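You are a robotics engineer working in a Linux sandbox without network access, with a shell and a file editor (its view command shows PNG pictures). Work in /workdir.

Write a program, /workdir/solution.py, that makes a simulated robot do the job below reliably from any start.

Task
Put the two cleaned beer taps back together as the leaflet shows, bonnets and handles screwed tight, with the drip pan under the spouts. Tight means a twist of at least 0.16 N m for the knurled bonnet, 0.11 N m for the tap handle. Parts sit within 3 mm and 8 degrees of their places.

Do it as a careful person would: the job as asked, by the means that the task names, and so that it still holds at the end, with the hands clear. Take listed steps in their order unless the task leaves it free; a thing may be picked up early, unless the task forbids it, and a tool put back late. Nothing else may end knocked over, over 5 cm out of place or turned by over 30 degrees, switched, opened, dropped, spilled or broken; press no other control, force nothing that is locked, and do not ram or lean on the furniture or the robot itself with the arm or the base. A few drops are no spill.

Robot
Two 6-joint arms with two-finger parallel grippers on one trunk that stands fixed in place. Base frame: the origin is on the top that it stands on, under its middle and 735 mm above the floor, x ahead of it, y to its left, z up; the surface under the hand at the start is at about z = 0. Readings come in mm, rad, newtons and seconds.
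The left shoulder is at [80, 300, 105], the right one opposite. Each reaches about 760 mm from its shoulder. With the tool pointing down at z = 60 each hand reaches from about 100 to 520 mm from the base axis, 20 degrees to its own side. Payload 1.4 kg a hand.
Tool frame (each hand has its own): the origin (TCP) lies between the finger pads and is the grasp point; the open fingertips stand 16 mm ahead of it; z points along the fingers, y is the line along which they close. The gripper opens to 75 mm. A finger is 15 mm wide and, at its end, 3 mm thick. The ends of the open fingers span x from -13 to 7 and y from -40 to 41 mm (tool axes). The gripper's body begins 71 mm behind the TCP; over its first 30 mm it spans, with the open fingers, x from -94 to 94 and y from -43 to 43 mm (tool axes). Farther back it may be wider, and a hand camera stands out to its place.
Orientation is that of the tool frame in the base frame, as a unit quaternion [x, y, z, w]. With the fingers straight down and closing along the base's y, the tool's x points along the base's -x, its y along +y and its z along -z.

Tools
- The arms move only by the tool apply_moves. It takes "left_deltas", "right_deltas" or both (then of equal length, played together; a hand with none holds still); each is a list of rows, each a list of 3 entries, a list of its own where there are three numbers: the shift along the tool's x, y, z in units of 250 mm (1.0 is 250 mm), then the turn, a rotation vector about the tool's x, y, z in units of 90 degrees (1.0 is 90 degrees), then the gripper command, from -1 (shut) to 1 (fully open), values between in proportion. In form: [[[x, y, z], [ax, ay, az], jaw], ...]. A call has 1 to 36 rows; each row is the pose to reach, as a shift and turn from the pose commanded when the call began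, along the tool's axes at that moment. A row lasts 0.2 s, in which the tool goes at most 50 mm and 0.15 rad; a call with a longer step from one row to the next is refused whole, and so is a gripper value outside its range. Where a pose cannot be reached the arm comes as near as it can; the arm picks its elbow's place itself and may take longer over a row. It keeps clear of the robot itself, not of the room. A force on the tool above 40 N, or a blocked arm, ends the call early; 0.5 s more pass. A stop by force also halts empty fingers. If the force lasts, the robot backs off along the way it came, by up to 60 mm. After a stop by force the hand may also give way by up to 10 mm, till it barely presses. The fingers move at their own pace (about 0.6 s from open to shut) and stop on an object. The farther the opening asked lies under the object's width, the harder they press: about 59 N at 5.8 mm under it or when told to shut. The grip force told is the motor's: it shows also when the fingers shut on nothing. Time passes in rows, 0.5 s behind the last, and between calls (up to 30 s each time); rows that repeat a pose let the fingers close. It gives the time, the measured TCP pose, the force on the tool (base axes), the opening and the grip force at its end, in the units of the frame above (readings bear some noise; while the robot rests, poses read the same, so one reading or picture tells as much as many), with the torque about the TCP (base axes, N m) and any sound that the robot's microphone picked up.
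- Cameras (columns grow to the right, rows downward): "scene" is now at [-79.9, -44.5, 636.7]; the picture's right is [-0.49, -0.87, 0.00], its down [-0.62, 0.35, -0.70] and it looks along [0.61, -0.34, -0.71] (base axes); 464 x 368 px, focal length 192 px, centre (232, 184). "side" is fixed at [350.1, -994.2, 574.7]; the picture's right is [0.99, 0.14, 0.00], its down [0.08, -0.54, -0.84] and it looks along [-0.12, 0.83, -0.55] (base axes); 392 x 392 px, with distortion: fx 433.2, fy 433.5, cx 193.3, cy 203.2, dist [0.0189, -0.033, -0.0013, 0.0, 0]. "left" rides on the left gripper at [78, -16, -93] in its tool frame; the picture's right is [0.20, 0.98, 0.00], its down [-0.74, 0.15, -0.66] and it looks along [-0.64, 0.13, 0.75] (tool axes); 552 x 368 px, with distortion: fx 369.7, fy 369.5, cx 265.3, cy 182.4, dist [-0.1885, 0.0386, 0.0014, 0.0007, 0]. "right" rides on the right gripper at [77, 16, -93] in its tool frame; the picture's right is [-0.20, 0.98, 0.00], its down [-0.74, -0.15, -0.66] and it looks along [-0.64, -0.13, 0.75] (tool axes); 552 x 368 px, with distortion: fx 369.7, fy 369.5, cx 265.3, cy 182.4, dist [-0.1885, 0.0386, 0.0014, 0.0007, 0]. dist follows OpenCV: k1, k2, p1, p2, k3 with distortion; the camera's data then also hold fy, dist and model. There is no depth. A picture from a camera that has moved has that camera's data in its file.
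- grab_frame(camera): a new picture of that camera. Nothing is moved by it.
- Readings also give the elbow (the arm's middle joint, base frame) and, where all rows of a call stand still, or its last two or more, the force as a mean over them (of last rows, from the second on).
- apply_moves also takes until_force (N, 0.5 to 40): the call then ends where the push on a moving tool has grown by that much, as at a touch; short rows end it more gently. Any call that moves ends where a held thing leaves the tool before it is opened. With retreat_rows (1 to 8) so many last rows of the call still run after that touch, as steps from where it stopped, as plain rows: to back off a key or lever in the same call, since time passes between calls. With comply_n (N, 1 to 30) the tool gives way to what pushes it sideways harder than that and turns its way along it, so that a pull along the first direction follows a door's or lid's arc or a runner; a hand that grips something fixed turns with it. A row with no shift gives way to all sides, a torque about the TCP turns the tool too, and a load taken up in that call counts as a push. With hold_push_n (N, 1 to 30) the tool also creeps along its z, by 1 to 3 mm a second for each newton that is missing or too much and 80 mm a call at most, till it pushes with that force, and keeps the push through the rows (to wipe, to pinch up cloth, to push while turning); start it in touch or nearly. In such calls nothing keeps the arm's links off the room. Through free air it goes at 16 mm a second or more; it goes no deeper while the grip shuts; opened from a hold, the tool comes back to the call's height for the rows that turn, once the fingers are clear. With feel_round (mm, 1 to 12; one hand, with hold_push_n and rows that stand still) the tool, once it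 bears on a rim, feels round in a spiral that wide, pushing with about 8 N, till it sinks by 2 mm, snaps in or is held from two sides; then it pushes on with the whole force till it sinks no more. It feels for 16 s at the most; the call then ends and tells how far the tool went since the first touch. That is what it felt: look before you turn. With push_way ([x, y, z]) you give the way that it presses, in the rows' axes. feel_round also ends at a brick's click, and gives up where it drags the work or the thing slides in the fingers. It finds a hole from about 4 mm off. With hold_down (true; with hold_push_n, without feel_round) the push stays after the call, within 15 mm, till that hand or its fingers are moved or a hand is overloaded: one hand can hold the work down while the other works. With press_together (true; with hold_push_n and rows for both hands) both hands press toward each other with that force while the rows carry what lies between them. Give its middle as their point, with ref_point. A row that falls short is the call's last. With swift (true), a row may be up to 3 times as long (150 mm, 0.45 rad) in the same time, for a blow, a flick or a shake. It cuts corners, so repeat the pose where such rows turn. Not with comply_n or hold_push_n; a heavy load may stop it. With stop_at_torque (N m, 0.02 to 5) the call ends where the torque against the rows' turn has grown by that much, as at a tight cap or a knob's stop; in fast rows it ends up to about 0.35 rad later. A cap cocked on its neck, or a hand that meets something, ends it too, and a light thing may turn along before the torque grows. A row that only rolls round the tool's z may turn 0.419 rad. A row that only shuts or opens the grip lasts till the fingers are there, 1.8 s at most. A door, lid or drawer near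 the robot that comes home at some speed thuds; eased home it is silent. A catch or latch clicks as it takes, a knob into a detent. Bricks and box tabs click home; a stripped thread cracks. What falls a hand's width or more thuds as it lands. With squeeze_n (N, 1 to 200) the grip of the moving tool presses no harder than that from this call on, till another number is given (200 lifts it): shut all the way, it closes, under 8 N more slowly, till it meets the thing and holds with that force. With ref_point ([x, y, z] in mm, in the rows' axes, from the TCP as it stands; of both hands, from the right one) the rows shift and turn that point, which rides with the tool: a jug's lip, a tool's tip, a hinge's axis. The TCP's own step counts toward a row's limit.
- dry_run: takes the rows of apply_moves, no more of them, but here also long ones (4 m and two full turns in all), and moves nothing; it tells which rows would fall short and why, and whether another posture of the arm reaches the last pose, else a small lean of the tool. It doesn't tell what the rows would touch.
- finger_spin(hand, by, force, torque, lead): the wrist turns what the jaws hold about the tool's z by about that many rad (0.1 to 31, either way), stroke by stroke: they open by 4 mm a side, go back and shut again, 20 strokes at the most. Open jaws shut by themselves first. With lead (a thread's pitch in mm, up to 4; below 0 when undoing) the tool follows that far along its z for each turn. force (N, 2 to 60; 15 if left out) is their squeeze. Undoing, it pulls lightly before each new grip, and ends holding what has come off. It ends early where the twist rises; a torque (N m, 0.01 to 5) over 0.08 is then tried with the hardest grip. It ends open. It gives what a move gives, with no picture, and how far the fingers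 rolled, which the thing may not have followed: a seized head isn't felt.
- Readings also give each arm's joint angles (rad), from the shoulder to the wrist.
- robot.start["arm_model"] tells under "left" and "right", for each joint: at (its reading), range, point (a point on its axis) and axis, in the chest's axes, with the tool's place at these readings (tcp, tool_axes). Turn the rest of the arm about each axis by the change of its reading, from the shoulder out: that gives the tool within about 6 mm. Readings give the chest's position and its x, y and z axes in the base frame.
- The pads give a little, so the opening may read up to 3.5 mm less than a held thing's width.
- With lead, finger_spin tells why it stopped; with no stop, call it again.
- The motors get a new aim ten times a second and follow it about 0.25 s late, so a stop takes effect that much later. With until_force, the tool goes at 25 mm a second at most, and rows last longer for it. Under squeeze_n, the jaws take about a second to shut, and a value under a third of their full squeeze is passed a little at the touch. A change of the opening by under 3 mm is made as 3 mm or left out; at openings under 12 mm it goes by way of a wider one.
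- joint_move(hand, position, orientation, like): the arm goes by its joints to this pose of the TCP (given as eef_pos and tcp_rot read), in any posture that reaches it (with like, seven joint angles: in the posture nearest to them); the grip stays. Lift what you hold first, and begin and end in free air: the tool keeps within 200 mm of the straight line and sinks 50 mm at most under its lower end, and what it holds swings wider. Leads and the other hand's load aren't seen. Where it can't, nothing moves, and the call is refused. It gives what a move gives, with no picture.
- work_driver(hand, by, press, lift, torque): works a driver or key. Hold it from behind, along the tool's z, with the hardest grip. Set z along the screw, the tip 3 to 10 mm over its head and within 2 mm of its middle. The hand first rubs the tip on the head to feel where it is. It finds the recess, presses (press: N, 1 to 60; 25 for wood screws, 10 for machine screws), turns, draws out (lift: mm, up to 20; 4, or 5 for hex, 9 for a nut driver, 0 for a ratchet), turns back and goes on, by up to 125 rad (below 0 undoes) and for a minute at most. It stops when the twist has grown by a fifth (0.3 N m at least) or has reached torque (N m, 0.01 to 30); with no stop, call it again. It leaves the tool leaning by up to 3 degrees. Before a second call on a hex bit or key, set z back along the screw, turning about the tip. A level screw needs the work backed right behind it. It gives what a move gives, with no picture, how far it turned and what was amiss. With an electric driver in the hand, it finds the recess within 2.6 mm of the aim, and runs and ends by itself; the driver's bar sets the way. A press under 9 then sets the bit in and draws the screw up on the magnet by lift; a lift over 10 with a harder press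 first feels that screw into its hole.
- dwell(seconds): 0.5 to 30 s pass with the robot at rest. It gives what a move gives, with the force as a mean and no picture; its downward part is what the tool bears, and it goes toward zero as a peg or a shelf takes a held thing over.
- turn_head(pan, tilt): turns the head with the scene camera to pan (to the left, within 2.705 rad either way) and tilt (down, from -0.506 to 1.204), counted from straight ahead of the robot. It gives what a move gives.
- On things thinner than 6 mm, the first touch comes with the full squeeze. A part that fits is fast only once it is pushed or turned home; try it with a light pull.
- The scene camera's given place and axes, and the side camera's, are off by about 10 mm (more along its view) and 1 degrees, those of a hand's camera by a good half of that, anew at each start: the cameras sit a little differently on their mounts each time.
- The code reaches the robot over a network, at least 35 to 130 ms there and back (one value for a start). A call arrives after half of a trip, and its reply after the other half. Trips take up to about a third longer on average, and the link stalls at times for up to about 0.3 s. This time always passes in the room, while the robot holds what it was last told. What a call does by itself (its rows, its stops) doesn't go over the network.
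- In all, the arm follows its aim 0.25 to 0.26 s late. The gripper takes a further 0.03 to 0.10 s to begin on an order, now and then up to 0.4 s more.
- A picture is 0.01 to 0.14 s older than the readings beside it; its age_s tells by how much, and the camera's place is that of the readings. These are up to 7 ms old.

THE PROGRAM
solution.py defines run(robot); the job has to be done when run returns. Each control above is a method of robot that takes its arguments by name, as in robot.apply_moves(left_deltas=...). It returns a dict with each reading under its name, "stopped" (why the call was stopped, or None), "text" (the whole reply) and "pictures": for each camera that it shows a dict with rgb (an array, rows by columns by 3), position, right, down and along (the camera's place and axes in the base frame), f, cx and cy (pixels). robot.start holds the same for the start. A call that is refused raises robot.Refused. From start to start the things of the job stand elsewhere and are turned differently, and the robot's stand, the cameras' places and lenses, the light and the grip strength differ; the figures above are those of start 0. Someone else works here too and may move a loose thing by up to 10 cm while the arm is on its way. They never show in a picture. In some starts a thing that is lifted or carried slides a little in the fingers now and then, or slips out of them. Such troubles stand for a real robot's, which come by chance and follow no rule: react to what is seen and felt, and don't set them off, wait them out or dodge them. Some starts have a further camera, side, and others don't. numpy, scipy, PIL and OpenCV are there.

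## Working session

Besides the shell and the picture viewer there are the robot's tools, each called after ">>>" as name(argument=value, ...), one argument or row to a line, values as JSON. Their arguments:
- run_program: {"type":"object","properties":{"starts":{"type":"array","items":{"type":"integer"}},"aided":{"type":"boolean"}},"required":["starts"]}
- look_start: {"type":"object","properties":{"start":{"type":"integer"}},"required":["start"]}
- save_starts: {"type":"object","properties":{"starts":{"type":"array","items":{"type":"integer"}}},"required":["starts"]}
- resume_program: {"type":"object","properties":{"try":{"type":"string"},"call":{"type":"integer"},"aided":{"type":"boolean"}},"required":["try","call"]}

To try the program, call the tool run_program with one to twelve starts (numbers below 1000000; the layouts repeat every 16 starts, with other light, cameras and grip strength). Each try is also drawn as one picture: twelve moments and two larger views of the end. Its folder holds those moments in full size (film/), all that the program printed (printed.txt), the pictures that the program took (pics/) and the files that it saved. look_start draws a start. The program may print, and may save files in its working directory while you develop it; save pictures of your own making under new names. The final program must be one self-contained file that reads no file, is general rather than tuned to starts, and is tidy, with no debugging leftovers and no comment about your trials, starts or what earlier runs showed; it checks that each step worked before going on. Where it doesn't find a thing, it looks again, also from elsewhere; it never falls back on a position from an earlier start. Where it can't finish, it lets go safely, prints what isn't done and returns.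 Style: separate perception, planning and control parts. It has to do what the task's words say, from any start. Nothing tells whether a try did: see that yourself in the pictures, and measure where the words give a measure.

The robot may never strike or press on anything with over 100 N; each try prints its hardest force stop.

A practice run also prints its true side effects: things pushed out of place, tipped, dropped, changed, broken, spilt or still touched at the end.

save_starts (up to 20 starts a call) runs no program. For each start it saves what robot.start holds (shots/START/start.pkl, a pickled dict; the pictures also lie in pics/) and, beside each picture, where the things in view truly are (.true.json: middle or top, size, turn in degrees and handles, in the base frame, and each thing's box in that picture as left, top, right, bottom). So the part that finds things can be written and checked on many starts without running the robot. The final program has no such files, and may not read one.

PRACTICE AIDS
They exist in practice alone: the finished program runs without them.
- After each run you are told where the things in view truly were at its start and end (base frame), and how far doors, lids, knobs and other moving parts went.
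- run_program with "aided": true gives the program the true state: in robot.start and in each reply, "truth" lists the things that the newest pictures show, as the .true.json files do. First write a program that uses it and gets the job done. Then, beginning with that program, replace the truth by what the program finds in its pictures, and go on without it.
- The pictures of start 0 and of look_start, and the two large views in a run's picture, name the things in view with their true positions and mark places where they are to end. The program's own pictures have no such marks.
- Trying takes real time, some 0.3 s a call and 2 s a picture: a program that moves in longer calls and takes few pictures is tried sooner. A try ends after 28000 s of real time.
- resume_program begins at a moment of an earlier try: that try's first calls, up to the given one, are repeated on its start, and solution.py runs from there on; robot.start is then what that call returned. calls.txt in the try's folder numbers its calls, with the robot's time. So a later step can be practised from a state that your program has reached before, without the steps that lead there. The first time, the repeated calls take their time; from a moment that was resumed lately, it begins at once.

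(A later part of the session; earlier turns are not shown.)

>>> run_program(
  starts=[200,201,202,203,204,205,206,207,208,209,210,211],
)

```text
start 200: the program ran to its end; ended at 1679 s after 911 calls; force stops 0; side effects: none; picture: runs/036_start200/film.png
truly, at the start (base frame, mm): tap seal middle [280.0, -100.0, 19.0], turned -90.0 degrees; tap lever middle [355.0, -100.0, 42.0], turned -90.0 degrees; bearing ring middle [280.0, -35.0, 20.0], turned -90.0 degrees; tap seal middle [280.0, -420.0, 19.0], turned -90.0 degrees; tap lever middle [355.0, -420.0, 42.0], turned 0.0 degrees; bearing ring middle [280.0, -485.0, 20.0], turned -90.0 degrees; drip pan middle [350.0, -570.0, 18.0], turned 0.0 degrees; knurled bonnet middle [360.0, -20.0, 19.0], turned -90.0 degrees; tap handle middle [440.0, -60.0, 53.0], turned -90.0 degrees; knurled bonnet middle [360.0, -500.0, 19.0], turned -90.0 degrees; tap handle middle [440.0, -460.0, 53.0], turned -90.0 degrees; wash basket middle [355.0, 302.0, 50.0], turned 0.0 degrees; tap leaflet middle [636.0, 128.0, 133.0], turned -90.0 degrees; tap board middle [350.0, -260.0, 13.0], turned -90.0 degrees; small wooden bin middle [425.0, -790.0, 38.0], turned -90.0 degrees; tap stand middle [380.0, -260.0, 77.0], turned -90.0 degrees
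truly, at the end (base frame, mm): tap seal middle [372.0, -211.0, 132.0], turned -117.0 degrees; tap lever middle [372.0, -211.0, 151.0], turned -90.0 degrees; bearing ring middle [373.0, -211.0, 145.0], turned -125.0 degrees; tap seal middle [372.0, -307.0, 132.0], turned -64.0 degrees; tap lever middle [372.0, -308.0, 151.0], turned -91.0 degrees; bearing ring middle [371.0, -307.0, 145.0], turned -54.0 degrees; drip pan middle [331.0, -259.0, 32.0], turned 91.0 degrees; knurled bonnet middle [372.0, -212.0, 142.0], turned 105.0 degrees; tap handle middle [372.0, -211.0, 213.0], turned -107.0 degrees; knurled bonnet middle [372.0, -308.0, 142.0], turned 172.0 degrees; tap handle middle [372.0, -308.0, 213.0], turned -69.0 degrees; wash basket middle [355.0, 302.0, 50.0], turned 0.0 degrees; tap stand middle [380.0, -260.0, 77.0], turned -90.0 degrees; tap board middle [350.0, -260.0, 13.0], turned -90.0 degrees; tap leaflet middle [636.0, 128.0, 133.0], turned -90.0 degrees
Both taps are put together and the drip pan is in place.

start 201: the program ran to its end; ended at 1809 s after 970 calls; force stops 0; side effects: none; picture: runs/036_start201/film.png
truly, at the start (base frame, mm): tap seal middle [280.0, -100.0, 19.0], turned -90.0 degrees; tap lever middle [355.0, -100.0, 42.0], turned -90.0 degrees; bearing ring middle [280.0, -35.0, 20.0], turned -90.0 degrees; tap seal middle [280.0, -420.0, 19.0], turned -90.0 degrees; tap lever middle [355.0, -420.0, 42.0], turned 0.0 degrees; bearing ring middle [280.0, -485.0, 20.0], turned -90.0 degrees; drip pan middle [350.0, -570.0, 18.0], turned 0.0 degrees; knurled bonnet middle [360.0, -20.0, 19.0], turned -90.0 degrees; tap handle middle [440.0, -60.0, 53.0], turned -90.0 degrees; knurled bonnet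 middle [360.0, -500.0, 19.0], turned -90.0 degrees; tap handle middle [440.0, -460.0, 53.0], turned -90.0 degrees; wash basket middle [355.0, 302.0, 50.0], turned 0.0 degrees; tap leaflet middle [644.0, 81.0, 133.0], turned -91.0 degrees; tap board middle [350.0, -260.0, 13.0], turned -90.0 degrees; small wooden bin middle [425.0, -790.0, 38.0], turned -90.0 degrees; tap stand middle [380.0, -260.0, 77.0], turned -90.0 degrees
truly, at the end (base frame, mm): tap seal middle [372.0, -212.0, 132.0], turned -116.0 degrees; tap lever middle [372.0, -212.0, 151.0], turned -90.0 degrees; bearing ring middle [372.0, -212.0, 145.0], turned -125.0 degrees; tap seal middle [372.0, -308.0, 132.0], turned -64.0 degrees; tap lever middle [371.0, -308.0, 151.0], turned 92.0 degrees; bearing ring middle [372.0, -308.0, 145.0], turned -54.0 degrees; drip pan middle [332.0, -261.0, 32.0], turned 90.0 degrees; knurled bonnet middle [372.0, -212.0, 142.0], turned 103.0 degrees; tap handle middle [372.0, -211.0, 213.0], turned -107.0 degrees; knurled bonnet middle [372.0, -308.0, 142.0], turned 168.0 degrees; tap handle middle [371.0, -308.0, 213.0], turned -68.0 degrees; wash basket middle [355.0, 302.0, 50.0], turned 0.0 degrees; tap stand middle [380.0, -260.0, 77.0], turned -90.0 degrees; tap board middle [350.0, -260.0, 13.0], turned -90.0 degrees; tap leaflet middle [644.0, 81.0, 133.0], turned -91.0 degrees
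Both taps are put together and the drip pan is in place.

start 202: the simulator could not run this start; take another

start 203: the simulator could not run this start; take another

start 204: the program ran to its end; ended at 1743 s after 929 calls; force stops 0; side effects: none; picture: runs/036_start204/film.png
truly, at the start (base frame, mm): tap lever middle [355.0, -100.0, 42.0], turned -90.0 degrees; tap seal middle [280.0, -420.0, 19.0], turned -90.0 degrees; tap lever middle [355.0, -420.0, 42.0], turned 0.0 degrees; bearing ring middle [280.0, -485.0, 20.0], turned -90.0 degrees; drip pan middle [350.0, -570.0, 18.0], turned 0.0 degrees; knurled bonnet middle [360.0, -20.0, 19.0], turned -90.0 degrees; tap handle middle [440.0, -60.0, 53.0], turned -90.0 degrees; knurled bonnet middle [360.0, -500.0, 19.0], turned -90.0 degrees; tap handle middle [440.0, -460.0, 53.0], turned -90.0 degrees; wash basket middle [355.0, 302.0, 50.0], turned 0.0 degrees; tap leaflet middle [653.0, 89.0, 133.0], turned -90.0 degrees; tap board middle [350.0, -260.0, 13.0], turned -90.0 degrees; tap stand middle [380.0, -261.0, 77.0], turned -90.0 degrees; small wooden bin middle [425.0, -790.0, 38.0], turned -90.0 degrees
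truly, at the end (base frame, mm): tap lever middle [372.0, -212.0, 151.0], turned -90.0 degrees; tap lever middle [371.0, -309.0, 151.0], turned -91.0 degrees; drip pan middle [331.0, -260.0, 32.0], turned 90.0 degrees; knurled bonnet middle [372.0, -212.0, 142.0], turned 102.0 degrees; tap handle middle [372.0, -212.0, 213.0], turned -107.0 degrees; knurled bonnet middle [371.0, -308.0, 142.0], turned 171.0 degrees; tap handle middle [371.0, -309.0, 213.0], turned -69.0 degrees; wash basket middle [355.0, 302.0, 50.0], turned 0.0 degrees; tap stand middle [380.0, -260.0, 77.0], turned -90.0 degrees; tap board middle [350.0, -260.0, 13.0], turned -90.0 degrees; tap leaflet middle [653.0, 89.0, 133.0], turned -90.0 degrees
Both taps are put together and the drip pan is in place.

start 205: the program ran to its end; ended at 1714 s after 912 calls; force stops 0; side effects: none; picture: runs/036_start205/film.png
truly, at the start (base frame, mm): tap lever middle [355.0, -100.0, 42.0], turned -90.0 degrees; bearing ring middle [280.0, -35.0, 20.0], turned -90.0 degrees; tap seal middle [280.0, -420.0, 19.0], turned -90.0 degrees; tap lever middle [355.0, -420.0, 42.0], turned 0.0 degrees; bearing ring middle [280.0, -485.0, 20.0], turned -90.0 degrees; drip pan middle [350.0, -570.0, 18.0], turned 0.0 degrees; knurled bonnet middle [360.0, -20.0, 19.0], turned -90.0 degrees; tap handle middle [440.0, -60.0, 53.0], turned -90.0 degrees; knurled bonnet middle [360.0, -500.0, 19.0], turned -90.0 degrees; tap handle middle [440.0, -460.0, 53.0], turned -90.0 degrees; wash basket middle [355.0, 302.0, 50.0], turned 0.0 degrees; tap leaflet middle [621.0, 25.0, 133.0], turned -91.0 degrees; tap board middle [350.0, -260.0, 13.0], turned -90.0 degrees; tap stand middle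 [380.0, -260.0, 77.0], turned -90.0 degrees; small wooden bin middle [425.0, -790.0, 38.0], turned -90.0 degrees
truly, at the end (base frame, mm): tap lever middle [372.0, -212.0, 151.0], turned -89.0 degrees; bearing ring middle [372.0, -211.0, 145.0], turned -125.0 degrees; tap lever middle [372.0, -308.0, 151.0], turned 91.0 degrees; bearing ring middle [372.0, -308.0, 145.0], turned -58.0 degrees; drip pan middle [332.0, -260.0, 32.0], turned 90.0 degrees; knurled bonnet middle [372.0, -212.0, 142.0], turned 106.0 degrees; tap handle middle [372.0, -212.0, 213.0], turned -107.0 degrees; knurled bonnet middle [372.0, -308.0, 142.0], turned 169.0 degrees; tap handle middle [372.0, -308.0, 213.0], turned -68.0 degrees; wash basket middle [355.0, 302.0, 50.0], turned 0.0 degrees; tap stand middle [380.0, -260.0, 77.0], turned -90.0 degrees; tap board middle [350.0, -260.0, 13.0], turned -90.0 degrees; tap leaflet middle [621.0, 25.0, 133.0], turned -91.0 degrees
Both taps are put together and the drip pan is in place.

start 206: the program ran to its end; ended at 1776 s after 917 calls; force stops 0; side effects: none; picture: runs/036_start206/film.png
truly, at the start (base frame, mm): tap lever middle [355.0, -100.0, 42.0], turned -90.0 degrees; bearing ring middle [280.0, -35.0, 20.0], turned -90.0 degrees; tap seal middle [280.0, -420.0, 19.0], turned -90.0 degrees; tap lever middle [355.0, -420.0, 42.0], turned 0.0 degrees; bearing ring middle [280.0, -485.0, 20.0], turned -90.0 degrees; drip pan middle [350.0, -570.0, 18.0], turned 0.0 degrees; knurled bonnet middle [360.0, -20.0, 19.0], turned -90.0 degrees; tap handle middle [440.0, -60.0, 53.0], turned -90.0 degrees; knurled bonnet middle [360.0, -500.0, 19.0], turned -90.0 degrees; tap handle middle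 [440.0, -460.0, 53.0], turned -90.0 degrees; wash basket middle [355.0, 302.0, 50.0], turned 0.0 degrees; tap leaflet middle [627.0, 73.0, 133.0], turned -89.0 degrees; tap board middle [350.0, -260.0, 13.0], turned -90.0 degrees; small wooden bin middle [425.0, -790.0, 38.0], turned -90.0 degrees; tap stand middle [380.0, -260.0, 77.0], turned -90.0 degrees
truly, at the end (base frame, mm): tap lever middle [372.0, -212.0, 151.0], turned -89.0 degrees; bearing ring middle [372.0, -212.0, 145.0], turned -123.0 degrees; tap lever middle [372.0, -308.0, 151.0], turned -90.0 degrees; bearing ring middle [372.0, -307.0, 145.0], turned -57.0 degrees; drip pan middle [331.0, -259.0, 32.0], turned 90.0 degrees; knurled bonnet middle [372.0, -212.0, 142.0], turned 109.0 degrees; tap handle middle [372.0, -212.0, 213.0], turned -107.0 degrees; knurled bonnet middle [372.0, -308.0, 142.0], turned 166.0 degrees; tap handle middle [372.0, -308.0, 213.0], turned -69.0 degrees; wash basket middle [355.0, 302.0, 50.0], turned 0.0 degrees; tap stand middle [380.0, -260.0, 77.0], turned -90.0 degrees; tap board middle [350.0, -260.0, 13.0], turned -90.0 degrees; tap leaflet middle [627.0, 73.0, 133.0], turned -89.0 degrees
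Both taps are put together and the drip pan is in place.

start 207: the program ran to its end; ended at 1771 s after 933 calls; force stops 0; side effects: none; picture: runs/036_start207/film.png
truly, at the start (base frame, mm): tap seal middle [280.0, -420.0, 19.0], turned -90.0 degrees; tap lever middle [355.0, -420.0, 42.0], turned 0.0 degrees; bearing ring middle [280.0, -485.0, 20.0], turned -90.0 degrees; drip pan middle [350.0, -570.0, 18.0], turned 0.0 degrees; knurled bonnet middle [360.0, -20.0, 19.0], turned -90.0 degrees; tap handle middle [440.0, -60.0, 53.0], turned -90.0 degrees; knurled bonnet middle [360.0, -500.0, 19.0], turned -90.0 degrees; tap handle middle [440.0, -460.0, 53.0], turned -90.0 degrees; wash basket middle [355.0, 302.0, 50.0], turned 0.0 degrees; tap leaflet middle [634.0, 125.0, 133.0], turned -90.0 degrees; tap board middle [350.0, -260.0, 13.0], turned -90.0 degrees; tap stand middle [380.0, -260.0, 77.0], turned -90.0 degrees; small wooden bin middle [425.0, -790.0, 38.0], turned -90.0 degrees
truly, at the end (base frame, mm): tap lever middle [372.0, -308.0, 151.0], turned -95.0 degrees; drip pan middle [332.0, -261.0, 32.0], turned 90.0 degrees; knurled bonnet middle [372.0, -212.0, 142.0], turned 107.0 degrees; tap handle middle [372.0, -211.0, 213.0], turned -107.0 degrees; knurled bonnet middle [372.0, -308.0, 142.0], turned 168.0 degrees; tap handle middle [372.0, -308.0, 213.0], turned -62.0 degrees; wash basket middle [355.0, 302.0, 50.0], turned 0.0 degrees; tap stand middle [380.0, -260.0, 77.0], turned -90.0 degrees; tap board middle [350.0, -260.0, 13.0], turned -90.0 degrees; tap leaflet middle [634.0, 125.0, 133.0], turned -90.0 degrees
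Both taps are put together and the drip pan is in place.

start 208: the program ran to its end; ended at 1690 s after 908 calls; force stops 0; side effects: none; picture: runs/036_start208/film.png
truly, at the start (base frame, mm): tap lever middle [355.0, -100.0, 42.0], turned -90.0 degrees; tap seal middle [280.0, -420.0, 19.0], turned -90.0 degrees; tap lever middle [355.0, -420.0, 42.0], turned 0.0 degrees; bearing ring middle [280.0, -485.0, 20.0], turned -90.0 degrees; drip pan middle [350.0, -570.0, 18.0], turned 0.0 degrees; knurled bonnet middle [360.0, -20.0, 19.0], turned -90.0 degrees; tap handle middle [440.0, -60.0, 53.0], turned -90.0 degrees; knurled bonnet middle [360.0, -500.0, 19.0], turned -90.0 degrees; tap handle middle [440.0, -460.0, 53.0], turned -90.0 degrees; wash basket middle [355.0, 302.0, 50.0], turned 0.0 degrees; tap leaflet middle [641.0, 87.0, 133.0], turned -84.0 degrees; tap board middle [350.0, -260.0, 13.0], turned -90.0 degrees; tap stand middle [380.0, -260.0, 77.0], turned -90.0 degrees; small wooden bin middle [425.0, -790.0, 38.0], turned -90.0 degrees
truly, at the end (base frame, mm): tap lever middle [372.0, -212.0, 151.0], turned -90.0 degrees; tap lever middle [371.0, -308.0, 151.0], turned -89.0 degrees; drip pan middle [331.0, -260.0, 32.0], turned 90.0 degrees; knurled bonnet middle [372.0, -212.0, 142.0], turned 105.0 degrees; tap handle middle [372.0, -212.0, 213.0], turned -108.0 degrees; knurled bonnet middle [371.0, -308.0, 142.0], turned 168.0 degrees; tap handle middle [371.0, -308.0, 213.0], turned -68.0 degrees; wash basket middle [355.0, 302.0, 50.0], turned 0.0 degrees; tap stand middle [380.0, -260.0, 77.0], turned -90.0 degrees; tap board middle [350.0, -260.0, 13.0], turned -90.0 degrees; tap leaflet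 middle [641.0, 87.0, 133.0], turned -84.0 degrees
Both taps are put together and the drip pan is in place.

start 209: the program ran to its end; ended at 1685 s after 881 calls; force stops 0; side effects: none; picture: runs/036_start209/film.png
truly, at the start (base frame, mm): tap lever middle [355.0, -100.0, 42.0], turned -90.0 degrees; tap seal middle [280.0, -420.0, 19.0], turned -90.0 degrees; tap lever middle [355.0, -420.0, 42.0], turned 0.0 degrees; bearing ring middle [280.0, -485.0, 20.0], turned -90.0 degrees; drip pan middle [350.0, -570.0, 18.0], turned 0.0 degrees; knurled bonnet middle [360.0, -20.0, 19.0], turned -90.0 degrees; tap handle middle [440.0, -60.0, 53.0], turned -90.0 degrees; knurled bonnet middle [360.0, -500.0, 19.0], turned -90.0 degrees; tap handle middle [440.0, -460.0, 53.0], turned -90.0 degrees; wash basket middle [355.0, 302.0, 50.0], turned 0.0 degrees; tap leaflet middle [648.0, 58.0, 133.0], turned -88.0 degrees; tap board middle [350.0, -260.0, 13.0], turned -90.0 degrees; tap stand middle [380.0, -260.0, 77.0], turned -90.0 degrees; small wooden bin middle [425.0, -790.0, 38.0], turned -90.0 degrees
truly, at the end (base frame, mm): tap lever middle [372.0, -212.0, 151.0], turned -87.0 degrees; tap lever middle [372.0, -308.0, 151.0], turned -90.0 degrees; drip pan middle [331.0, -261.0, 32.0], turned 90.0 degrees; knurled bonnet middle [372.0, -212.0, 142.0], turned 103.0 degrees; tap handle middle [372.0, -212.0, 213.0], turned -107.0 degrees; knurled bonnet middle [372.0, -308.0, 142.0], turned 172.0 degrees; tap handle middle [372.0, -308.0, 213.0], turned -68.0 degrees; wash basket middle [355.0, 302.0, 50.0], turned 0.0 degrees; tap stand middle [380.0, -260.0, 77.0], turned -90.0 degrees; tap board middle [350.0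, -260.0, 13.0], turned -90.0 degrees; tap leaflet middle [648.0, 58.0, 133.0], turned -88.0 degrees
Both taps are put together and the drip pan is in place.

start 210: the program ran to its end; ended at 1770 s after 928 calls; force stops 0; side effects: none; picture: runs/036_start210/film.png
truly, at the start (base frame, mm): tap lever middle [355.0, -100.0, 42.0], turned -90.0 degrees; bearing ring middle [280.0, -35.0, 20.0], turned -90.0 degrees; tap seal middle [280.0, -420.0, 19.0], turned -90.0 degrees; tap lever middle [355.0, -420.0, 42.0], turned 0.0 degrees; bearing ring middle [280.0, -485.0, 20.0], turned -90.0 degrees; drip pan middle [350.0, -570.0, 18.0], turned 0.0 degrees; knurled bonnet middle [360.0, -20.0, 19.0], turned -90.0 degrees; tap handle middle [440.0, -60.0, 53.0], turned -90.0 degrees; knurled bonnet middle [360.0, -500.0, 19.0], turned -90.0 degrees; tap handle middle [440.0, -460.0, 53.0], turned -90.0 degrees; wash basket middle [355.0, 302.0, 50.0], turned 0.0 degrees; tap board middle [350.0, -260.0, 13.0], turned -90.0 degrees; tap stand middle [380.0, -260.0, 77.0], turned -90.0 degrees; small wooden bin middle [425.0, -790.0, 38.0], turned -90.0 degrees; tap leaflet middle [656.0, 5.0, 133.0], turned -90.0 degrees
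truly, at the end (base frame, mm): tap lever middle [372.0, -212.0, 151.0], turned -90.0 degrees; bearing ring middle [373.0, -212.0, 145.0], turned -126.0 degrees; tap lever middle [372.0, -308.0, 151.0], turned -90.0 degrees; bearing ring middle [372.0, -308.0, 145.0], turned -53.0 degrees; drip pan middle [332.0, -260.0, 32.0], turned 90.0 degrees; knurled bonnet middle [372.0, -212.0, 142.0], turned 106.0 degrees; tap handle middle [372.0, -212.0, 213.0], turned -107.0 degrees; knurled bonnet middle [372.0, -308.0, 142.0], turned 168.0 degrees; tap handle middle [372.0, -308.0, 213.0], turned -69.0 degrees; wash basket middle [355.0, 302.0, 50.0], turned 0.0 degrees; tap stand middle [380.0, -260.0, 77.0], turned -90.0 degrees; tap board middle [350.0, -260.0, 13.0], turned -90.0 degrees; tap leaflet middle [656.0, 5.0, 133.0], turned -90.0 degrees
Both taps are put together and the drip pan is in place.

start 211: the program ran to its end; ended at 1781 s after 950 calls; force stops 0; side effects: none; picture: runs/036_start211/film.png
truly, at the start (base frame, mm): tap seal middle [280.0, -100.0, 19.0], turned -90.0 degrees; tap lever middle [355.0, -100.0, 42.0], turned -90.0 degrees; bearing ring middle [280.0, -35.0, 20.0], turned -90.0 degrees; tap seal middle [280.0, -420.0, 19.0], turned -90.0 degrees; tap lever middle [355.0, -420.0, 42.0], turned 0.0 degrees; bearing ring middle [280.0, -485.0, 20.0], turned -90.0 degrees; drip pan middle [350.0, -570.0, 18.0], turned 0.0 degrees; knurled bonnet middle [360.0, -20.0, 19.0], turned -90.0 degrees; tap handle middle [440.0, -60.0, 53.0], turned -90.0 degrees; knurled bonnet middle [360.0, -500.0, 19.0], turned -90.0 degrees; tap handle middle [440.0, -460.0, 53.0], turned -90.0 degrees; wash basket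 middle [355.0, 302.0, 50.0], turned 0.0 degrees; tap board middle [350.0, -260.0, 13.0], turned -90.0 degrees; tap stand middle [380.0, -260.0, 77.0], turned -90.0 degrees; small wooden bin middle [425.0, -790.0, 38.0], turned -90.0 degrees; tap leaflet middle [656.0, -23.0, 133.0], turned -89.0 degrees
truly, at the end (base frame, mm): tap seal middle [372.0, -211.0, 132.0], turned -118.0 degrees; tap lever middle [372.0, -212.0, 151.0], turned -89.0 degrees; bearing ring middle [372.0, -211.0, 145.0], turned -126.0 degrees; tap seal middle [371.0, -308.0, 132.0], turned -63.0 degrees; tap lever middle [372.0, -307.0, 151.0], turned -90.0 degrees; bearing ring middle [371.0, -307.0, 145.0], turned -52.0 degrees; drip pan middle [331.0, -260.0, 32.0], turned 90.0 degrees; knurled bonnet middle [372.0, -212.0, 142.0], turned 109.0 degrees; tap handle middle [372.0, -212.0, 213.0], turned -106.0 degrees; knurled bonnet middle [372.0, -308.0, 142.0], turned 176.0 degrees; tap handle middle [372.0, -307.0, 213.0], turned -68.0 degrees; wash basket middle [355.0, 302.0, 50.0], turned 0.0 degrees; tap stand middle [380.0, -260.0, 77.0], turned -90.0 degrees; tap board middle [350.0, -260.0, 13.0], turned -90.0 degrees; tap leaflet middle [656.0, -23.0, 133.0], turned -89.0 degrees
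Both taps are put together and the drip pan is in place.
```

```bash
cd /workdir && export PYTHONPATH=$PYTHONPATH:dev && cp solution.py tmp/solution_036.py && cmp solution.py runs/036_start200/solution.py && echo same; ls runs/036_start207 runs/036_start207/film; cat dev/tw.py; for s in 200 201 204 205 206 207 208 209 210 211; do echo $s $(wc -l < runs/036_start$s/calls.txt) $(awk '{print $4}' runs/036_start$s/calls.txt | sort | uniq -c | tr '\n' ' ') $(ls runs/036_start$s/pics/*.png | wc -l); done; head -5 runs/036_start207/calls.txt; awk 'NF>4' runs/036_start*/calls.txt | head -20; ls runs/036_start207/pics | tail -6
```

```text
same
runs/036_start207:
calls.txt
film
film.png
pics
printed.txt
solution.py

runs/036_start207/film:
00_0s.png
01_54s.png
02_106s.png
03_159s.png
04_257s.png
05_407s.png
06_626s.png
07_817s.png
08_1012s.png
09_1183s.png
10_1456s.png
11_1771s.png
"""true turn of each screwed part since it was let go, with the torque reading, near the end"""
import pickle,sys,numpy as np
def table(run,show=6):
    L=pickle.load(open(f'/workdir/runs/{run}/log.pkl','rb')); seq={}
    for n,name,r in L:
        for t in r.get('truth',[]):
            k=t['name'].split()[-1]
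            if k in('bonnet','handle') and t['centre'][2]>130 and name!='grab_frame' and 'right_torque' in r and t['centre'][2]<(148.5 if k=='bonnet' else 219.5) and abs(t['centre'][0]-371)<4:
                seq.setdefault((k,int(t['centre'][1]>-262)),[]).append((n,t['yaw'],r['right_torque'][2],t['centre'][2],r['right_opening']))
    for key,v in seq.items():
        a=np.array(v); y=-np.degrees(np.unwrap(np.radians(a[:,1]))); y-=y[0]
        end=np.argmax(y>=y.max()-.5); out=[f'{y[i]:.0f}:{a[i,2]:.2f}' for i in range(max(0,end-show),min(len(a),end+4))]
        print(run,key,'z0',a[0,3],'final',round(y[-1]),' '.join(out))
for r in sys.argv[1:]: table(r)
200 911 694 apply_moves 212 grab_frame 5 joint_move 216
201 970 745 apply_moves 221 grab_frame 4 joint_move 225
204 929 713 apply_moves 212 grab_frame 4 joint_move 216
205 912 697 apply_moves 211 grab_frame 4 joint_move 215
206 917 704 apply_moves 209 grab_frame 4 joint_move 213
207 933 708 apply_moves 219 grab_frame 6 joint_move 223
208 908 685 apply_moves 218 grab_frame 5 joint_move 222
209 881 670 apply_moves 207 grab_frame 4 joint_move 211
210 928 712 apply_moves 212 grab_frame 4 joint_move 216
211 950 728 apply_moves 218 grab_frame 4 joint_move 222
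1 5.5 s apply_moves
2 6.5 s apply_moves
3 6.6 s grab_frame
4 8.0 s apply_moves
5 8.0 s grab_frame
975_right.json
975_right.png
983_right.json
983_right.png
994_right.json
994_right.png
```

View /workdir/runs/036_start207/film.png

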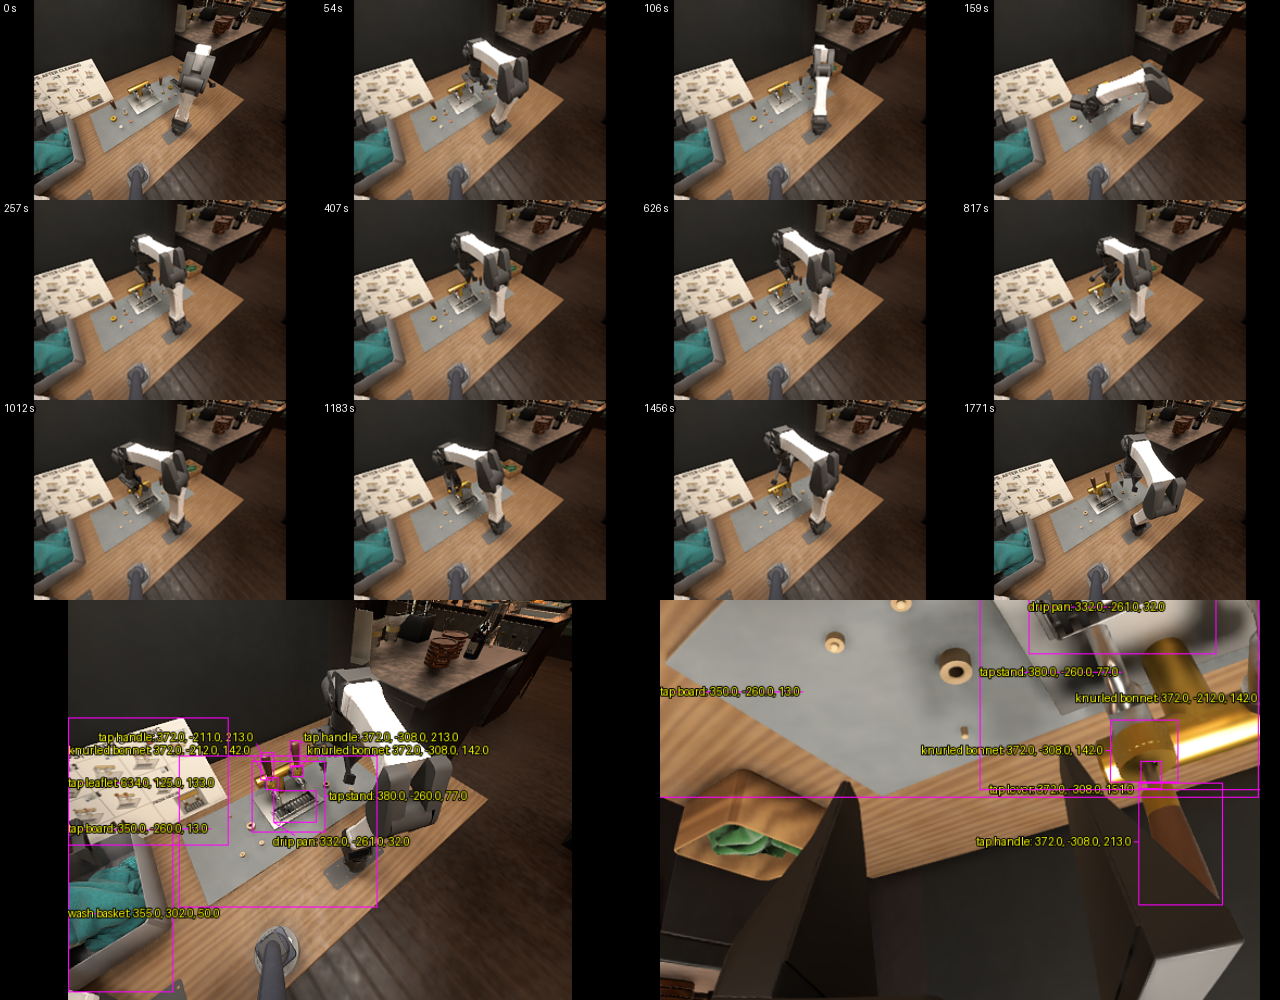

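```bash
cd /workdir && export PYTHONPATH=$PYTHONPATH:dev
python dev/tw.py $(ls -d runs/034_* runs/031_* runs/026_* runs/023_* | xargs -n1 basename | while read r; do [ -f runs/$r/log.pkl ] && echo $r; done) | grep handle | cut -c1-170 | awk '{print}' | head -70; cat dev/tw2.py
```

```text
023_start0 ('handle', 0) z0 218.0 final 1441 1390:0.03 1390:-0.02 1415:0.12 1436:0.26 1438:0.29 1440:0.30 1442:0.50 1441:0.07 1441:0.05 1441:-0.09
023_start0 ('handle', 1) z0 218.0 final 1441 1397:0.11 1415:0.12 1415:-0.01 1415:-0.10 1415:-0.11 1439:0.27 1441:0.30 1441:0.44 1441:0.06 1441:-0.02
023_start2 ('handle', 0) z0 218.0 final 1437 1385:0.10 1386:0.10 1386:-0.06 1386:-0.09 1411:0.14 1436:0.31 1437:0.13 1437:-0.03 1437:-0.10 1437:0.10
023_start2 ('handle', 1) z0 218.0 final 1435 1381:0.13 1382:0.11 1382:-0.07 1382:-0.08 1408:0.08 1434:0.32 1435:0.12 1435:0.01 1435:0.02 1435:0.00
023_start6 ('handle', 0) z0 218.0 final 1441 1385:-0.06 1411:0.13 1434:0.30 1435:0.30 1437:0.29 1440:0.32 1441:0.10 1441:0.03 1441:-0.01 1441:-0.01
023_start6 ('handle', 1) z0 218.0 final 1441 1385:0.02 1385:0.01 1410:0.13 1437:0.28 1438:0.31 1440:0.29 1441:0.65 1441:0.12 1441:-0.03 1441:0.00
026_start19 ('handle', 0) z0 218.0 final 1442 1399:0.13 1415:0.14 1416:0.09 1416:-0.07 1416:-0.06 1436:0.17 1442:0.23 1442:0.22 1442:0.43 1442:0.02
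026_start19 ('handle', 1) z0 218.0 final 1441 1422:-0.07 1422:0.00 1423:-0.01 1424:0.22 1427:0.19 1427:0.22 1441:0.25 1441:0.24 1441:0.43 1441:0.02
026_start20 ('handle', 0) z0 218.0 final 1439 1390:-0.06 1389:-0.09 1414:0.12 1434:0.24 1434:0.23 1436:0.30 1439:0.33 1439:0.02 1439:-0.09 1439:-0.06
026_start20 ('handle', 1) z0 218.0 final 1436 1418:0.14 1419:0.09 1419:-0.09 1419:-0.10 1434:0.24 1434:0.27 1436:0.32 1436:-0.03 1436:-0.08 1436:-0.02
026_start22 ('handle', 0) z0 218.0 final 1437 1389:-0.04 1389:-0.09 1389:-0.03 1413:0.14 1434:0.28 1435:0.31 1437:0.32 1437:-0.01 1437:-0.05 1437:-0.06
026_start22 ('handle', 1) z0 218.0 final 1441 1384:-0.07 1384:-0.11 1410:0.11 1436:0.29 1438:0.30 1440:0.31 1441:0.66 1441:0.20 1441:0.01 1441:-0.04
026_start24 ('handle', 0) z0 218.0 final 1441 1390:0.02 1415:0.17 1433:0.29 1434:0.27 1436:0.28 1439:0.26 1441:0.32 1441:-0.03 1441:0.02 1441:-0.03
026_start24 ('handle', 1) z0 218.0 final 1440 1420:0.05 1420:-0.11 1420:-0.06 1435:0.22 1436:0.26 1438:0.27 1440:0.30 1440:-0.04 1440:-0.03 1440:-0.04
026_start27 ('handle', 0) z0 218.0 final 1441 1426:0.20 1429:0.21 1432:0.24 1435:0.29 1438:0.26 1440:0.30 1441:0.71 1441:0.22 1441:0.01 1441:-0.01
026_start29 ('handle', 0) z0 218.0 final 1442 1419:0.14 1426:0.19 1427:0.07 1427:-0.09 1427:-0.02 1427:0.05 1442:0.53 1442:-0.17 1442:-0.09 1442:-0.01
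026_start29 ('handle', 1) z0 218.0 final 1441 1389:0.06 1389:-0.11 1389:-0.05 1414:0.13 1437:0.24 1438:0.31 1441:0.30 1441:0.01 1441:0.02 1441:0.02
026_start30 ('handle', 0) z0 218.0 final 1442 1428:0.25 1429:0.25 1431:0.27 1434:0.28 1437:0.27 1439:0.28 1442:0.35 1442:0.10 1442:0.00 1442:-0.07
026_start30 ('handle', 1) z0 218.0 final 1441 1421:-0.09 1434:0.25 1434:0.22 1434:0.25 1436:0.28 1439:0.27 1441:0.33 1441:0.00 1441:-0.07 1441:0.00
031_start49 ('handle', 0) z0 218.0 final 1441 1416:0.13 1423:0.21 1423:0.00 1423:-0.08 1423:0.05 1423:0.02 1442:0.44 1441:-0.11 1441:-0.07 1441:-0.06
031_start49 ('handle', 1) z0 218.0 final 1441 1390:-0.05 1415:0.13 1436:0.26 1437:0.29 1439:0.29 1440:0.33 1441:0.38 1441:0.63 1441:0.13 1441:0.03
031_start50 ('handle', 0) z0 218.0 final 385 259:0.06 80:0.14 156:0.11 210:0.09 232:0.12 257:0.12 385:0.12
031_start50 ('handle', 1) z0 218.0 final 1441 1432:0.21 1433:0.32 1435:0.30 1437:0.32 1438:0.30 1439:0.30 1441:0.33 1441:0.56 1441:0.14 1441:0.00
031_start52 ('handle', 0) z0 218.0 final 1441 1416:0.19 1436:0.30 1436:0.29 1437:0.28 1439:0.29 1440:0.35 1441:0.53 1441:0.09 1441:0.02 1441:-0.03
031_start52 ('handle', 1) z0 218.0 final 1440 1420:0.20 1421:0.09 1421:-0.07 1421:-0.11 1440:0.38 1440:0.42 1441:0.64 1440:0.14 1440:0.02 1440:-0.08
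031_start54 ('handle', 0) z0 218.0 final 1441 1434:0.34 1435:0.33 1436:0.32 1438:0.28 1439:0.29 1440:0.32 1441:0.45 1441:0.08 1441:0.01 1441:-0.03
031_start54 ('handle', 1) z0 218.0 final 1441 1372:0.11 1399:0.14 1416:0.14 1416:-0.05 1416:-0.08 1416:-0.07 1441:0.37 1441:0.33 1441:0.51 1441:0.08
031_start55 ('handle', 0) z0 218.0 final 1442 1433:0.32 1435:0.28 1436:0.30 1438:0.31 1439:0.32 1440:0.30 1442:0.39 1442:0.42 1442:0.48 1442:0.06
031_start55 ('handle', 1) z0 218.0 final 1441 1377:0.13 1404:0.13 1421:0.14 1422:0.10 1422:-0.08 1422:-0.06 1441:0.28 1441:0.40 1441:0.48 1441:0.06
031_start56 ('handle', 0) z0 218.0 final 1441 1433:0.27 1434:0.32 1436:0.28 1437:0.33 1438:0.35 1440:0.30 1441:0.39 1441:0.39 1441:0.41 1441:0.35
031_start56 ('handle', 1) z0 218.0 final 1441 1417:0.14 1418:0.09 1418:-0.09 1418:0.03 1418:-0.07 1440:0.26 1441:0.36 1441:0.43 1441:0.08 1441:0.00
031_start59 ('handle', 0) z0 218.0 final 1441 1433:0.05 1434:0.27 1435:0.27 1436:0.28 1438:0.29 1439:0.30 1441:0.29 1441:0.68 1441:0.34 1441:-0.03
031_start59 ('handle', 1) z0 218.0 final 1442 1397:0.12 1398:0.09 1398:-0.09 1398:0.03 1398:0.03 1423:0.19 1442:0.27 1442:0.32 1442:0.52 1442:0.13
031_start62 ('handle', 0) z0 218.0 final 1441 1433:0.30 1434:0.32 1436:0.30 1437:0.29 1438:0.32 1440:0.30 1441:0.42 1441:0.46 1441:0.12 1441:0.00
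031_start62 ('handle', 1) z0 219.0 final 1440 1422:0.17 1422:0.12 1422:-0.11 1422:-0.08 1438:0.30 1439:0.31 1440:0.31 1440:0.43 1440:0.09 1440:0.01
031_start63 ('handle', 0) z0 218.0 final 1442 1389:0.07 1414:0.07 1437:0.27 1438:0.27 1439:0.27 1440:0.27 1442:0.30 1442:0.42 1442:0.10 1442:-0.03
031_start63 ('handle', 1) z0 218.0 final 1441 1384:0.04 1410:0.11 1436:0.31 1438:0.25 1439:0.30 1440:0.27 1441:0.41 1441:0.56 1441:0.14 1441:-0.01
034_start100 ('handle', 0) z0 218.0 final 1441 1435:0.31 1436:0.31 1437:0.28 1438:0.32 1440:0.32 1441:0.37 1442:0.59 1442:0.14 1441:0.00 1441:-0.06
034_start100 ('handle', 1) z0 218.0 final 1441 1405:0.14 1416:0.13 1417:0.09 1417:-0.09 1417:0.03 1417:-0.03 1441:0.38 1441:0.41 1441:0.60 1441:0.11
034_start51 ('handle', 0) z0 218.0 final 1442 1441:0.25 1441:0.24 1441:0.33 1441:0.26 1441:0.21 1441:0.33 1442:0.36 1442:0.35 1442:0.42 1442:0.07
034_start51 ('handle', 1) z0 218.0 final 1440 1408:0.10 1434:0.29 1436:0.27 1437:0.31 1438:0.31 1440:0.29 1441:0.49 1441:0.10 1440:0.00 1440:0.04
034_start61 ('handle', 0) z0 218.0 final 1441 1388:0.12 1415:0.11 1421:0.19 1421:0.05 1421:-0.08 1421:-0.01 1441:0.41 1441:-0.16 1441:-0.07 1441:-0.06
034_start61 ('handle', 1) z0 218.0 final 1441 1410:0.14 1435:0.27 1437:0.30 1438:0.32 1440:0.28 1441:0.31 1442:0.52 1442:0.13 1441:0.04 1441:0.00
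034_start73 ('handle', 0) z0 218.0 final 1441 1434:0.35 1435:0.28 1436:0.31 1437:0.31 1438:0.32 1440:0.33 1441:0.34 1441:0.64 1441:0.13 1441:-0.02
034_start73 ('handle', 1) z0 218.0 final 1441 1380:0.14 1407:0.12 1418:0.15 1419:0.13 1419:-0.07 1419:-0.03 1441:0.38 1441:0.37 1441:0.60 1441:0.15
034_start74 ('handle', 0) z0 218.0 final 1442 1415:0.14 1436:0.30 1437:0.30 1438:0.32 1440:0.31 1441:0.29 1442:0.50 1442:0.12 1441:0.00 1441:-0.05
034_start74 ('handle', 1) z0 218.0 final 1442 1435:0.29 1435:0.33 1436:0.31 1437:0.26 1439:0.31 1440:0.28 1442:0.29 1442:0.56 1442:0.09 1442:0.00
034_start80 ('handle', 0) z0 218.0 final 1441 1433:0.25 1435:0.30 1436:0.27 1438:0.28 1439:0.28 1440:0.34 1441:0.26 1441:0.27 1441:0.36 1441:0.35
034_start80 ('handle', 1) z0 218.0 final 1441 1393:-0.07 1419:0.15 1436:0.30 1437:0.28 1438:0.32 1440:0.30 1441:0.31 1441:0.59 1441:0.16 1441:0.04
034_start83 ('handle', 0) z0 218.0 final 1442 1418:0.15 1423:0.21 1424:0.09 1424:-0.06 1424:-0.01 1424:0.01 1442:0.42 1442:-0.18 1442:-0.08 1442:-0.01
034_start83 ('handle', 1) z0 218.0 final 1442 1434:0.29 1435:0.27 1437:0.29 1438:0.29 1440:0.34 1441:0.32 1442:0.60 1442:0.14 1442:-0.01 1442:0.03
034_start88 ('handle', 0) z0 218.0 final 1442 1435:0.31 1435:0.30 1436:0.26 1438:0.29 1440:0.28 1441:0.27 1442:0.44 1442:0.13 1442:0.00 1442:0.01
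034_start88 ('handle', 1) z0 218.0 final 1441 1404:0.09 1416:0.15 1417:0.09 1417:-0.06 1417:-0.03 1440:0.29 1441:0.41 1441:0.61 1441:0.10 1441:0.08
034_start89 ('handle', 0) z0 218.0 final 1442 1434:0.26 1435:0.30 1436:0.31 1437:0.31 1439:0.30 1440:0.31 1442:0.34 1442:0.52 1442:0.09 1442:0.06
034_start89 ('handle', 1) z0 218.0 final 1441 1435:0.35 1436:0.32 1437:0.32 1439:0.33 1440:0.27 1441:0.38 1442:0.60 1442:0.13 1441:0.01 1441:-0.01
034_start91 ('handle', 0) z0 218.0 final 1441 1434:0.25 1436:0.26 1437:0.29 1438:0.26 1440:0.29 1441:0.30 1442:0.48 1442:0.17 1441:0.02 1441:0.01
034_start91 ('handle', 1) z0 218.0 final 1441 1385:-0.13 1410:0.11 1436:0.30 1438:0.29 1439:0.31 1440:0.32 1441:0.44 1441:0.10 1441:0.00 1441:0.03
034_start99 ('handle', 0) z0 218.0 final 1442 1434:0.27 1436:0.28 1437:0.31 1438:0.27 1440:0.28 1441:0.26 1442:0.51 1442:0.29 1442:0.02 1442:0.02
034_start99 ('handle', 1) z0 218.0 final 1440 1387:0.02 1386:0.00 1412:0.10 1437:0.28 1439:0.29 1439:0.30 1440:0.52 1440:0.18 1440:0.00 1440:0.00
"""per call: true turn, torque, force, opening, grip force, tool yaw. usage: RUN kind idx from to"""
import sys,pickle,numpy as np
from scipy.spatial.transform import Rotation as R
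L=pickle.load(open(f'/workdir/runs/{sys.argv[1]}/log.pkl','rb')); kind=sys.argv[2]; left=int(sys.argv[3]); a,b=map(int,sys.argv[4:6])
for n,name,r in L:
    if a<=n<=b and name!='grab_frame':
        t=[t for t in r.get('truth',[]) if kind in t['name'] and t['centre'][2]>100 and (t['centre'][1]>-262)==left]
        M=R.from_quat(r['right_tcp_rot']).as_matrix()
        print(n,r['clock'],t and (t[0]['yaw'],t[0]['centre'][2]),'yaw %.1f'%np.degrees(np.arctan2(-M[0,1],M[1,1])),'T',r['right_torque'],'F',r['right_ft_force'],'o',r['right_opening'],r['right_finger_force'],r['right_eef_pos'])
```

```bash
cd /workdir && awk '{printf "%s:%s:%s ", $1,$2,substr($4,1,1)} NR%14==0{print ""}' runs/036_start207/calls.txt | sed -n '3,8p;46,60p'; grep joint_move runs/036_start207/calls.txt; grep joint_move runs/036_start208/calls.txt;  grep joint_move runs/036_start200/calls.txt
```

```text
29:44.1:g 30:47.5:a 31:47.6:g 32:51.2:a 33:51.2:g 34:54.1:a 35:54.2:g 36:59.5:a 37:59.6:g 38:60.8:j 39:62.0:a 40:62.0:g 41:66.1:a 42:66.2:g 
43:69.0:a 44:71.0:a 45:71.1:g 46:73.5:a 47:73.5:g 48:78.9:a 49:79.7:j 50:80.8:a 51:83.2:a 52:86.0:a 53:86.1:g 54:90.4:a 55:90.6:g 56:92.2:a 
57:92.2:g 58:95.7:a 59:95.7:g 60:98.6:a 61:101.3:a 62:103.3:a 63:103.4:g 64:105.8:a 65:105.8:g 66:116.9:a 67:118.2:a 68:118.3:g 69:121.8:a 70:124.9:a 
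71:127.7:a 72:127.7:g 73:133.3:a 74:133.3:g 75:136.5:a 76:139.3:a 77:140.4:a 78:142.2:a 79:148.8:a 80:148.9:g 81:150.2:a 82:150.2:g 83:159.1:a 84:159.2:g 
85:162.9:a 86:166.1:a 87:168.7:a 88:169.9:a 89:172.3:a 90:177.6:a 91:177.6:g 92:179.0:a 93:179.0:g 94:188.2:a 95:188.3:g 96:192.0:a 97:195.2:a 98:197.9:a 
99:203.6:a 100:206.6:a 101:209.1:a 102:210.5:a 103:213.1:a 104:218.5:a 105:218.6:g 106:219.9:a 107:219.9:g 108:226.7:a 109:226.8:g 110:228.1:a 111:228.1:g 112:231.4:a 
631:1215.6:g 632:1217.5:a 633:1217.5:g 634:1220.9:a 635:1224.0:a 636:1225.2:a 637:1225.2:g 638:1228.2:a 639:1231.0:a 640:1231.1:g 641:1234.5:a 642:1237.2:a 643:1237.3:g 644:1238.8:a 
645:1241.2:a 646:1241.3:g 647:1243.8:a 648:1246.0:a 649:1247.5:a 650:1249.1:a 651:1250.7:a 652:1254.7:a 653:1254.8:g 654:1257.1:a 655:1258.7:a 656:1260.3:a 657:1261.9:a 658:1263.6:a 
659:1265.2:a 660:1269.3:a 661:1269.3:g 662:1271.8:a 663:1274.0:a 664:1275.6:a 665:1277.3:a 666:1278.9:a 667:1280.4:a 668:1282.0:a 669:1286.0:a 670:1286.1:g 671:1288.3:a 672:1289.9:a 
673:1291.5:a 674:1293.0:a 675:1294.6:a 676:1296.2:a 677:1300.2:a 678:1300.2:g 679:1302.7:a 680:1305.1:a 681:1306.7:a 682:1308.8:a 683:1310.3:a 684:1311.9:a 685:1313.5:a 686:1317.5:a 
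687:1317.6:g 688:1320.1:a 689:1322.2:a 690:1323.8:a 691:1325.4:a 692:1327.0:a 693:1328.5:a 694:1330.3:a 695:1334.3:a 696:1334.4:g 697:1336.9:a 698:1339.0:a 699:1340.8:a 700:1342.5:a 
701:1344.1:a 702:1345.7:a 703:1347.3:a 704:1351.4:a 705:1351.5:g 706:1353.8:a 707:1355.4:a 708:1357.0:a 709:1358.5:a 710:1360.1:a 711:1361.8:a 712:1365.8:a 713:1365.9:g 714:1368.3:a 
715:1370.3:a 716:1371.9:a 717:1373.5:a 718:1375.0:a 719:1376.6:a 720:1378.2:a 721:1382.4:a 722:1382.5:g 723:1384.5:a 724:1386.1:a 725:1387.7:a 726:1389.5:a 727:1391.0:a 728:1392.6:a 
729:1396.7:a 730:1396.8:g 731:1399.2:a 732:1401.4:a 733:1403.0:a 734:1404.5:a 735:1406.1:a 736:1407.7:a 737:1409.3:a 738:1413.3:a 739:1413.3:g 740:1415.8:a 741:1418.0:a 742:1419.5:a 
743:1421.1:a 744:1422.9:a 745:1424.5:a 746:1426.1:a 747:1430.1:a 748:1430.3:g 749:1432.7:a 750:1434.2:a 751:1435.8:a 752:1437.4:a 753:1439.0:a 754:1440.6:a 755:1444.6:a 756:1444.6:g 
757:1447.1:a 758:1449.4:a 759:1451.0:a 760:1452.6:a 761:1454.2:a 762:1455.8:a 763:1457.3:a 764:1461.3:a 765:1461.4:g 766:1463.9:a 767:1466.0:a 768:1467.7:a 769:1469.3:a 770:1470.2:a 
771:1471.2:a 772:1472.0:j 773:1473.2:a 774:1473.2:g 775:1475.3:a 776:1484.5:a 777:1484.5:g 778:1485.8:a 779:1485.8:g 780:1493.0:a 781:1493.0:g 782:1495.8:a 783:1498.0:a 784:1498.1:g 
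785:1499.8:a 786:1499.8:g 787:1507.0:a 788:1507.0:g 789:1508.6:a 790:1508.7:g 791:1512.1:a 792:1515.3:a 793:1516.5:a 794:1516.5:g 795:1519.9:a 796:1523.2:a 797:1523.3:g 798:1524.7:a 
799:1526.5:a 800:1526.5:g 801:1529.1:a 802:1531.2:a 803:1533.0:a 804:1534.6:a 805:1536.2:a 806:1540.2:a 807:1540.3:g 808:1542.8:a 809:1545.3:a 810:1547.1:a 811:1548.7:a 812:1550.3:a 
813:1551.9:a 814:1553.6:a 815:1557.6:a 816:1557.7:g 817:1559.9:a 818:1561.5:a 819:1563.3:a 820:1564.8:a 821:1566.4:a 822:1568.0:a 823:1572.0:a 824:1572.1:g 825:1574.5:a 826:1576.9:a 
827:1578.5:a 828:1580.0:a 829:1581.6:a 830:1583.2:a 831:1584.8:a 832:1588.8:a 833:1588.9:g 834:1591.3:a 835:1593.5:a 836:1595.1:a 837:1596.8:a 838:1598.4:a 839:1599.9:a 840:1601.5:a 
38 60.8 s joint_move
49 79.7 s joint_move
486 935.0 s joint_move
615 1184.4 s joint_move
772 1472.0 s joint_move
927 1754.1 s joint_move
435 824.3 s joint_move
452 857.7 s joint_move
582 1096.8 s joint_move
744 1386.4 s joint_move
902 1672.4 s joint_move
431 810.4 s joint_move
563 1053.8 s joint_move
730 1361.3 s joint_move
736 1375.4 s joint_move
905 1662.8 s joint_move
```

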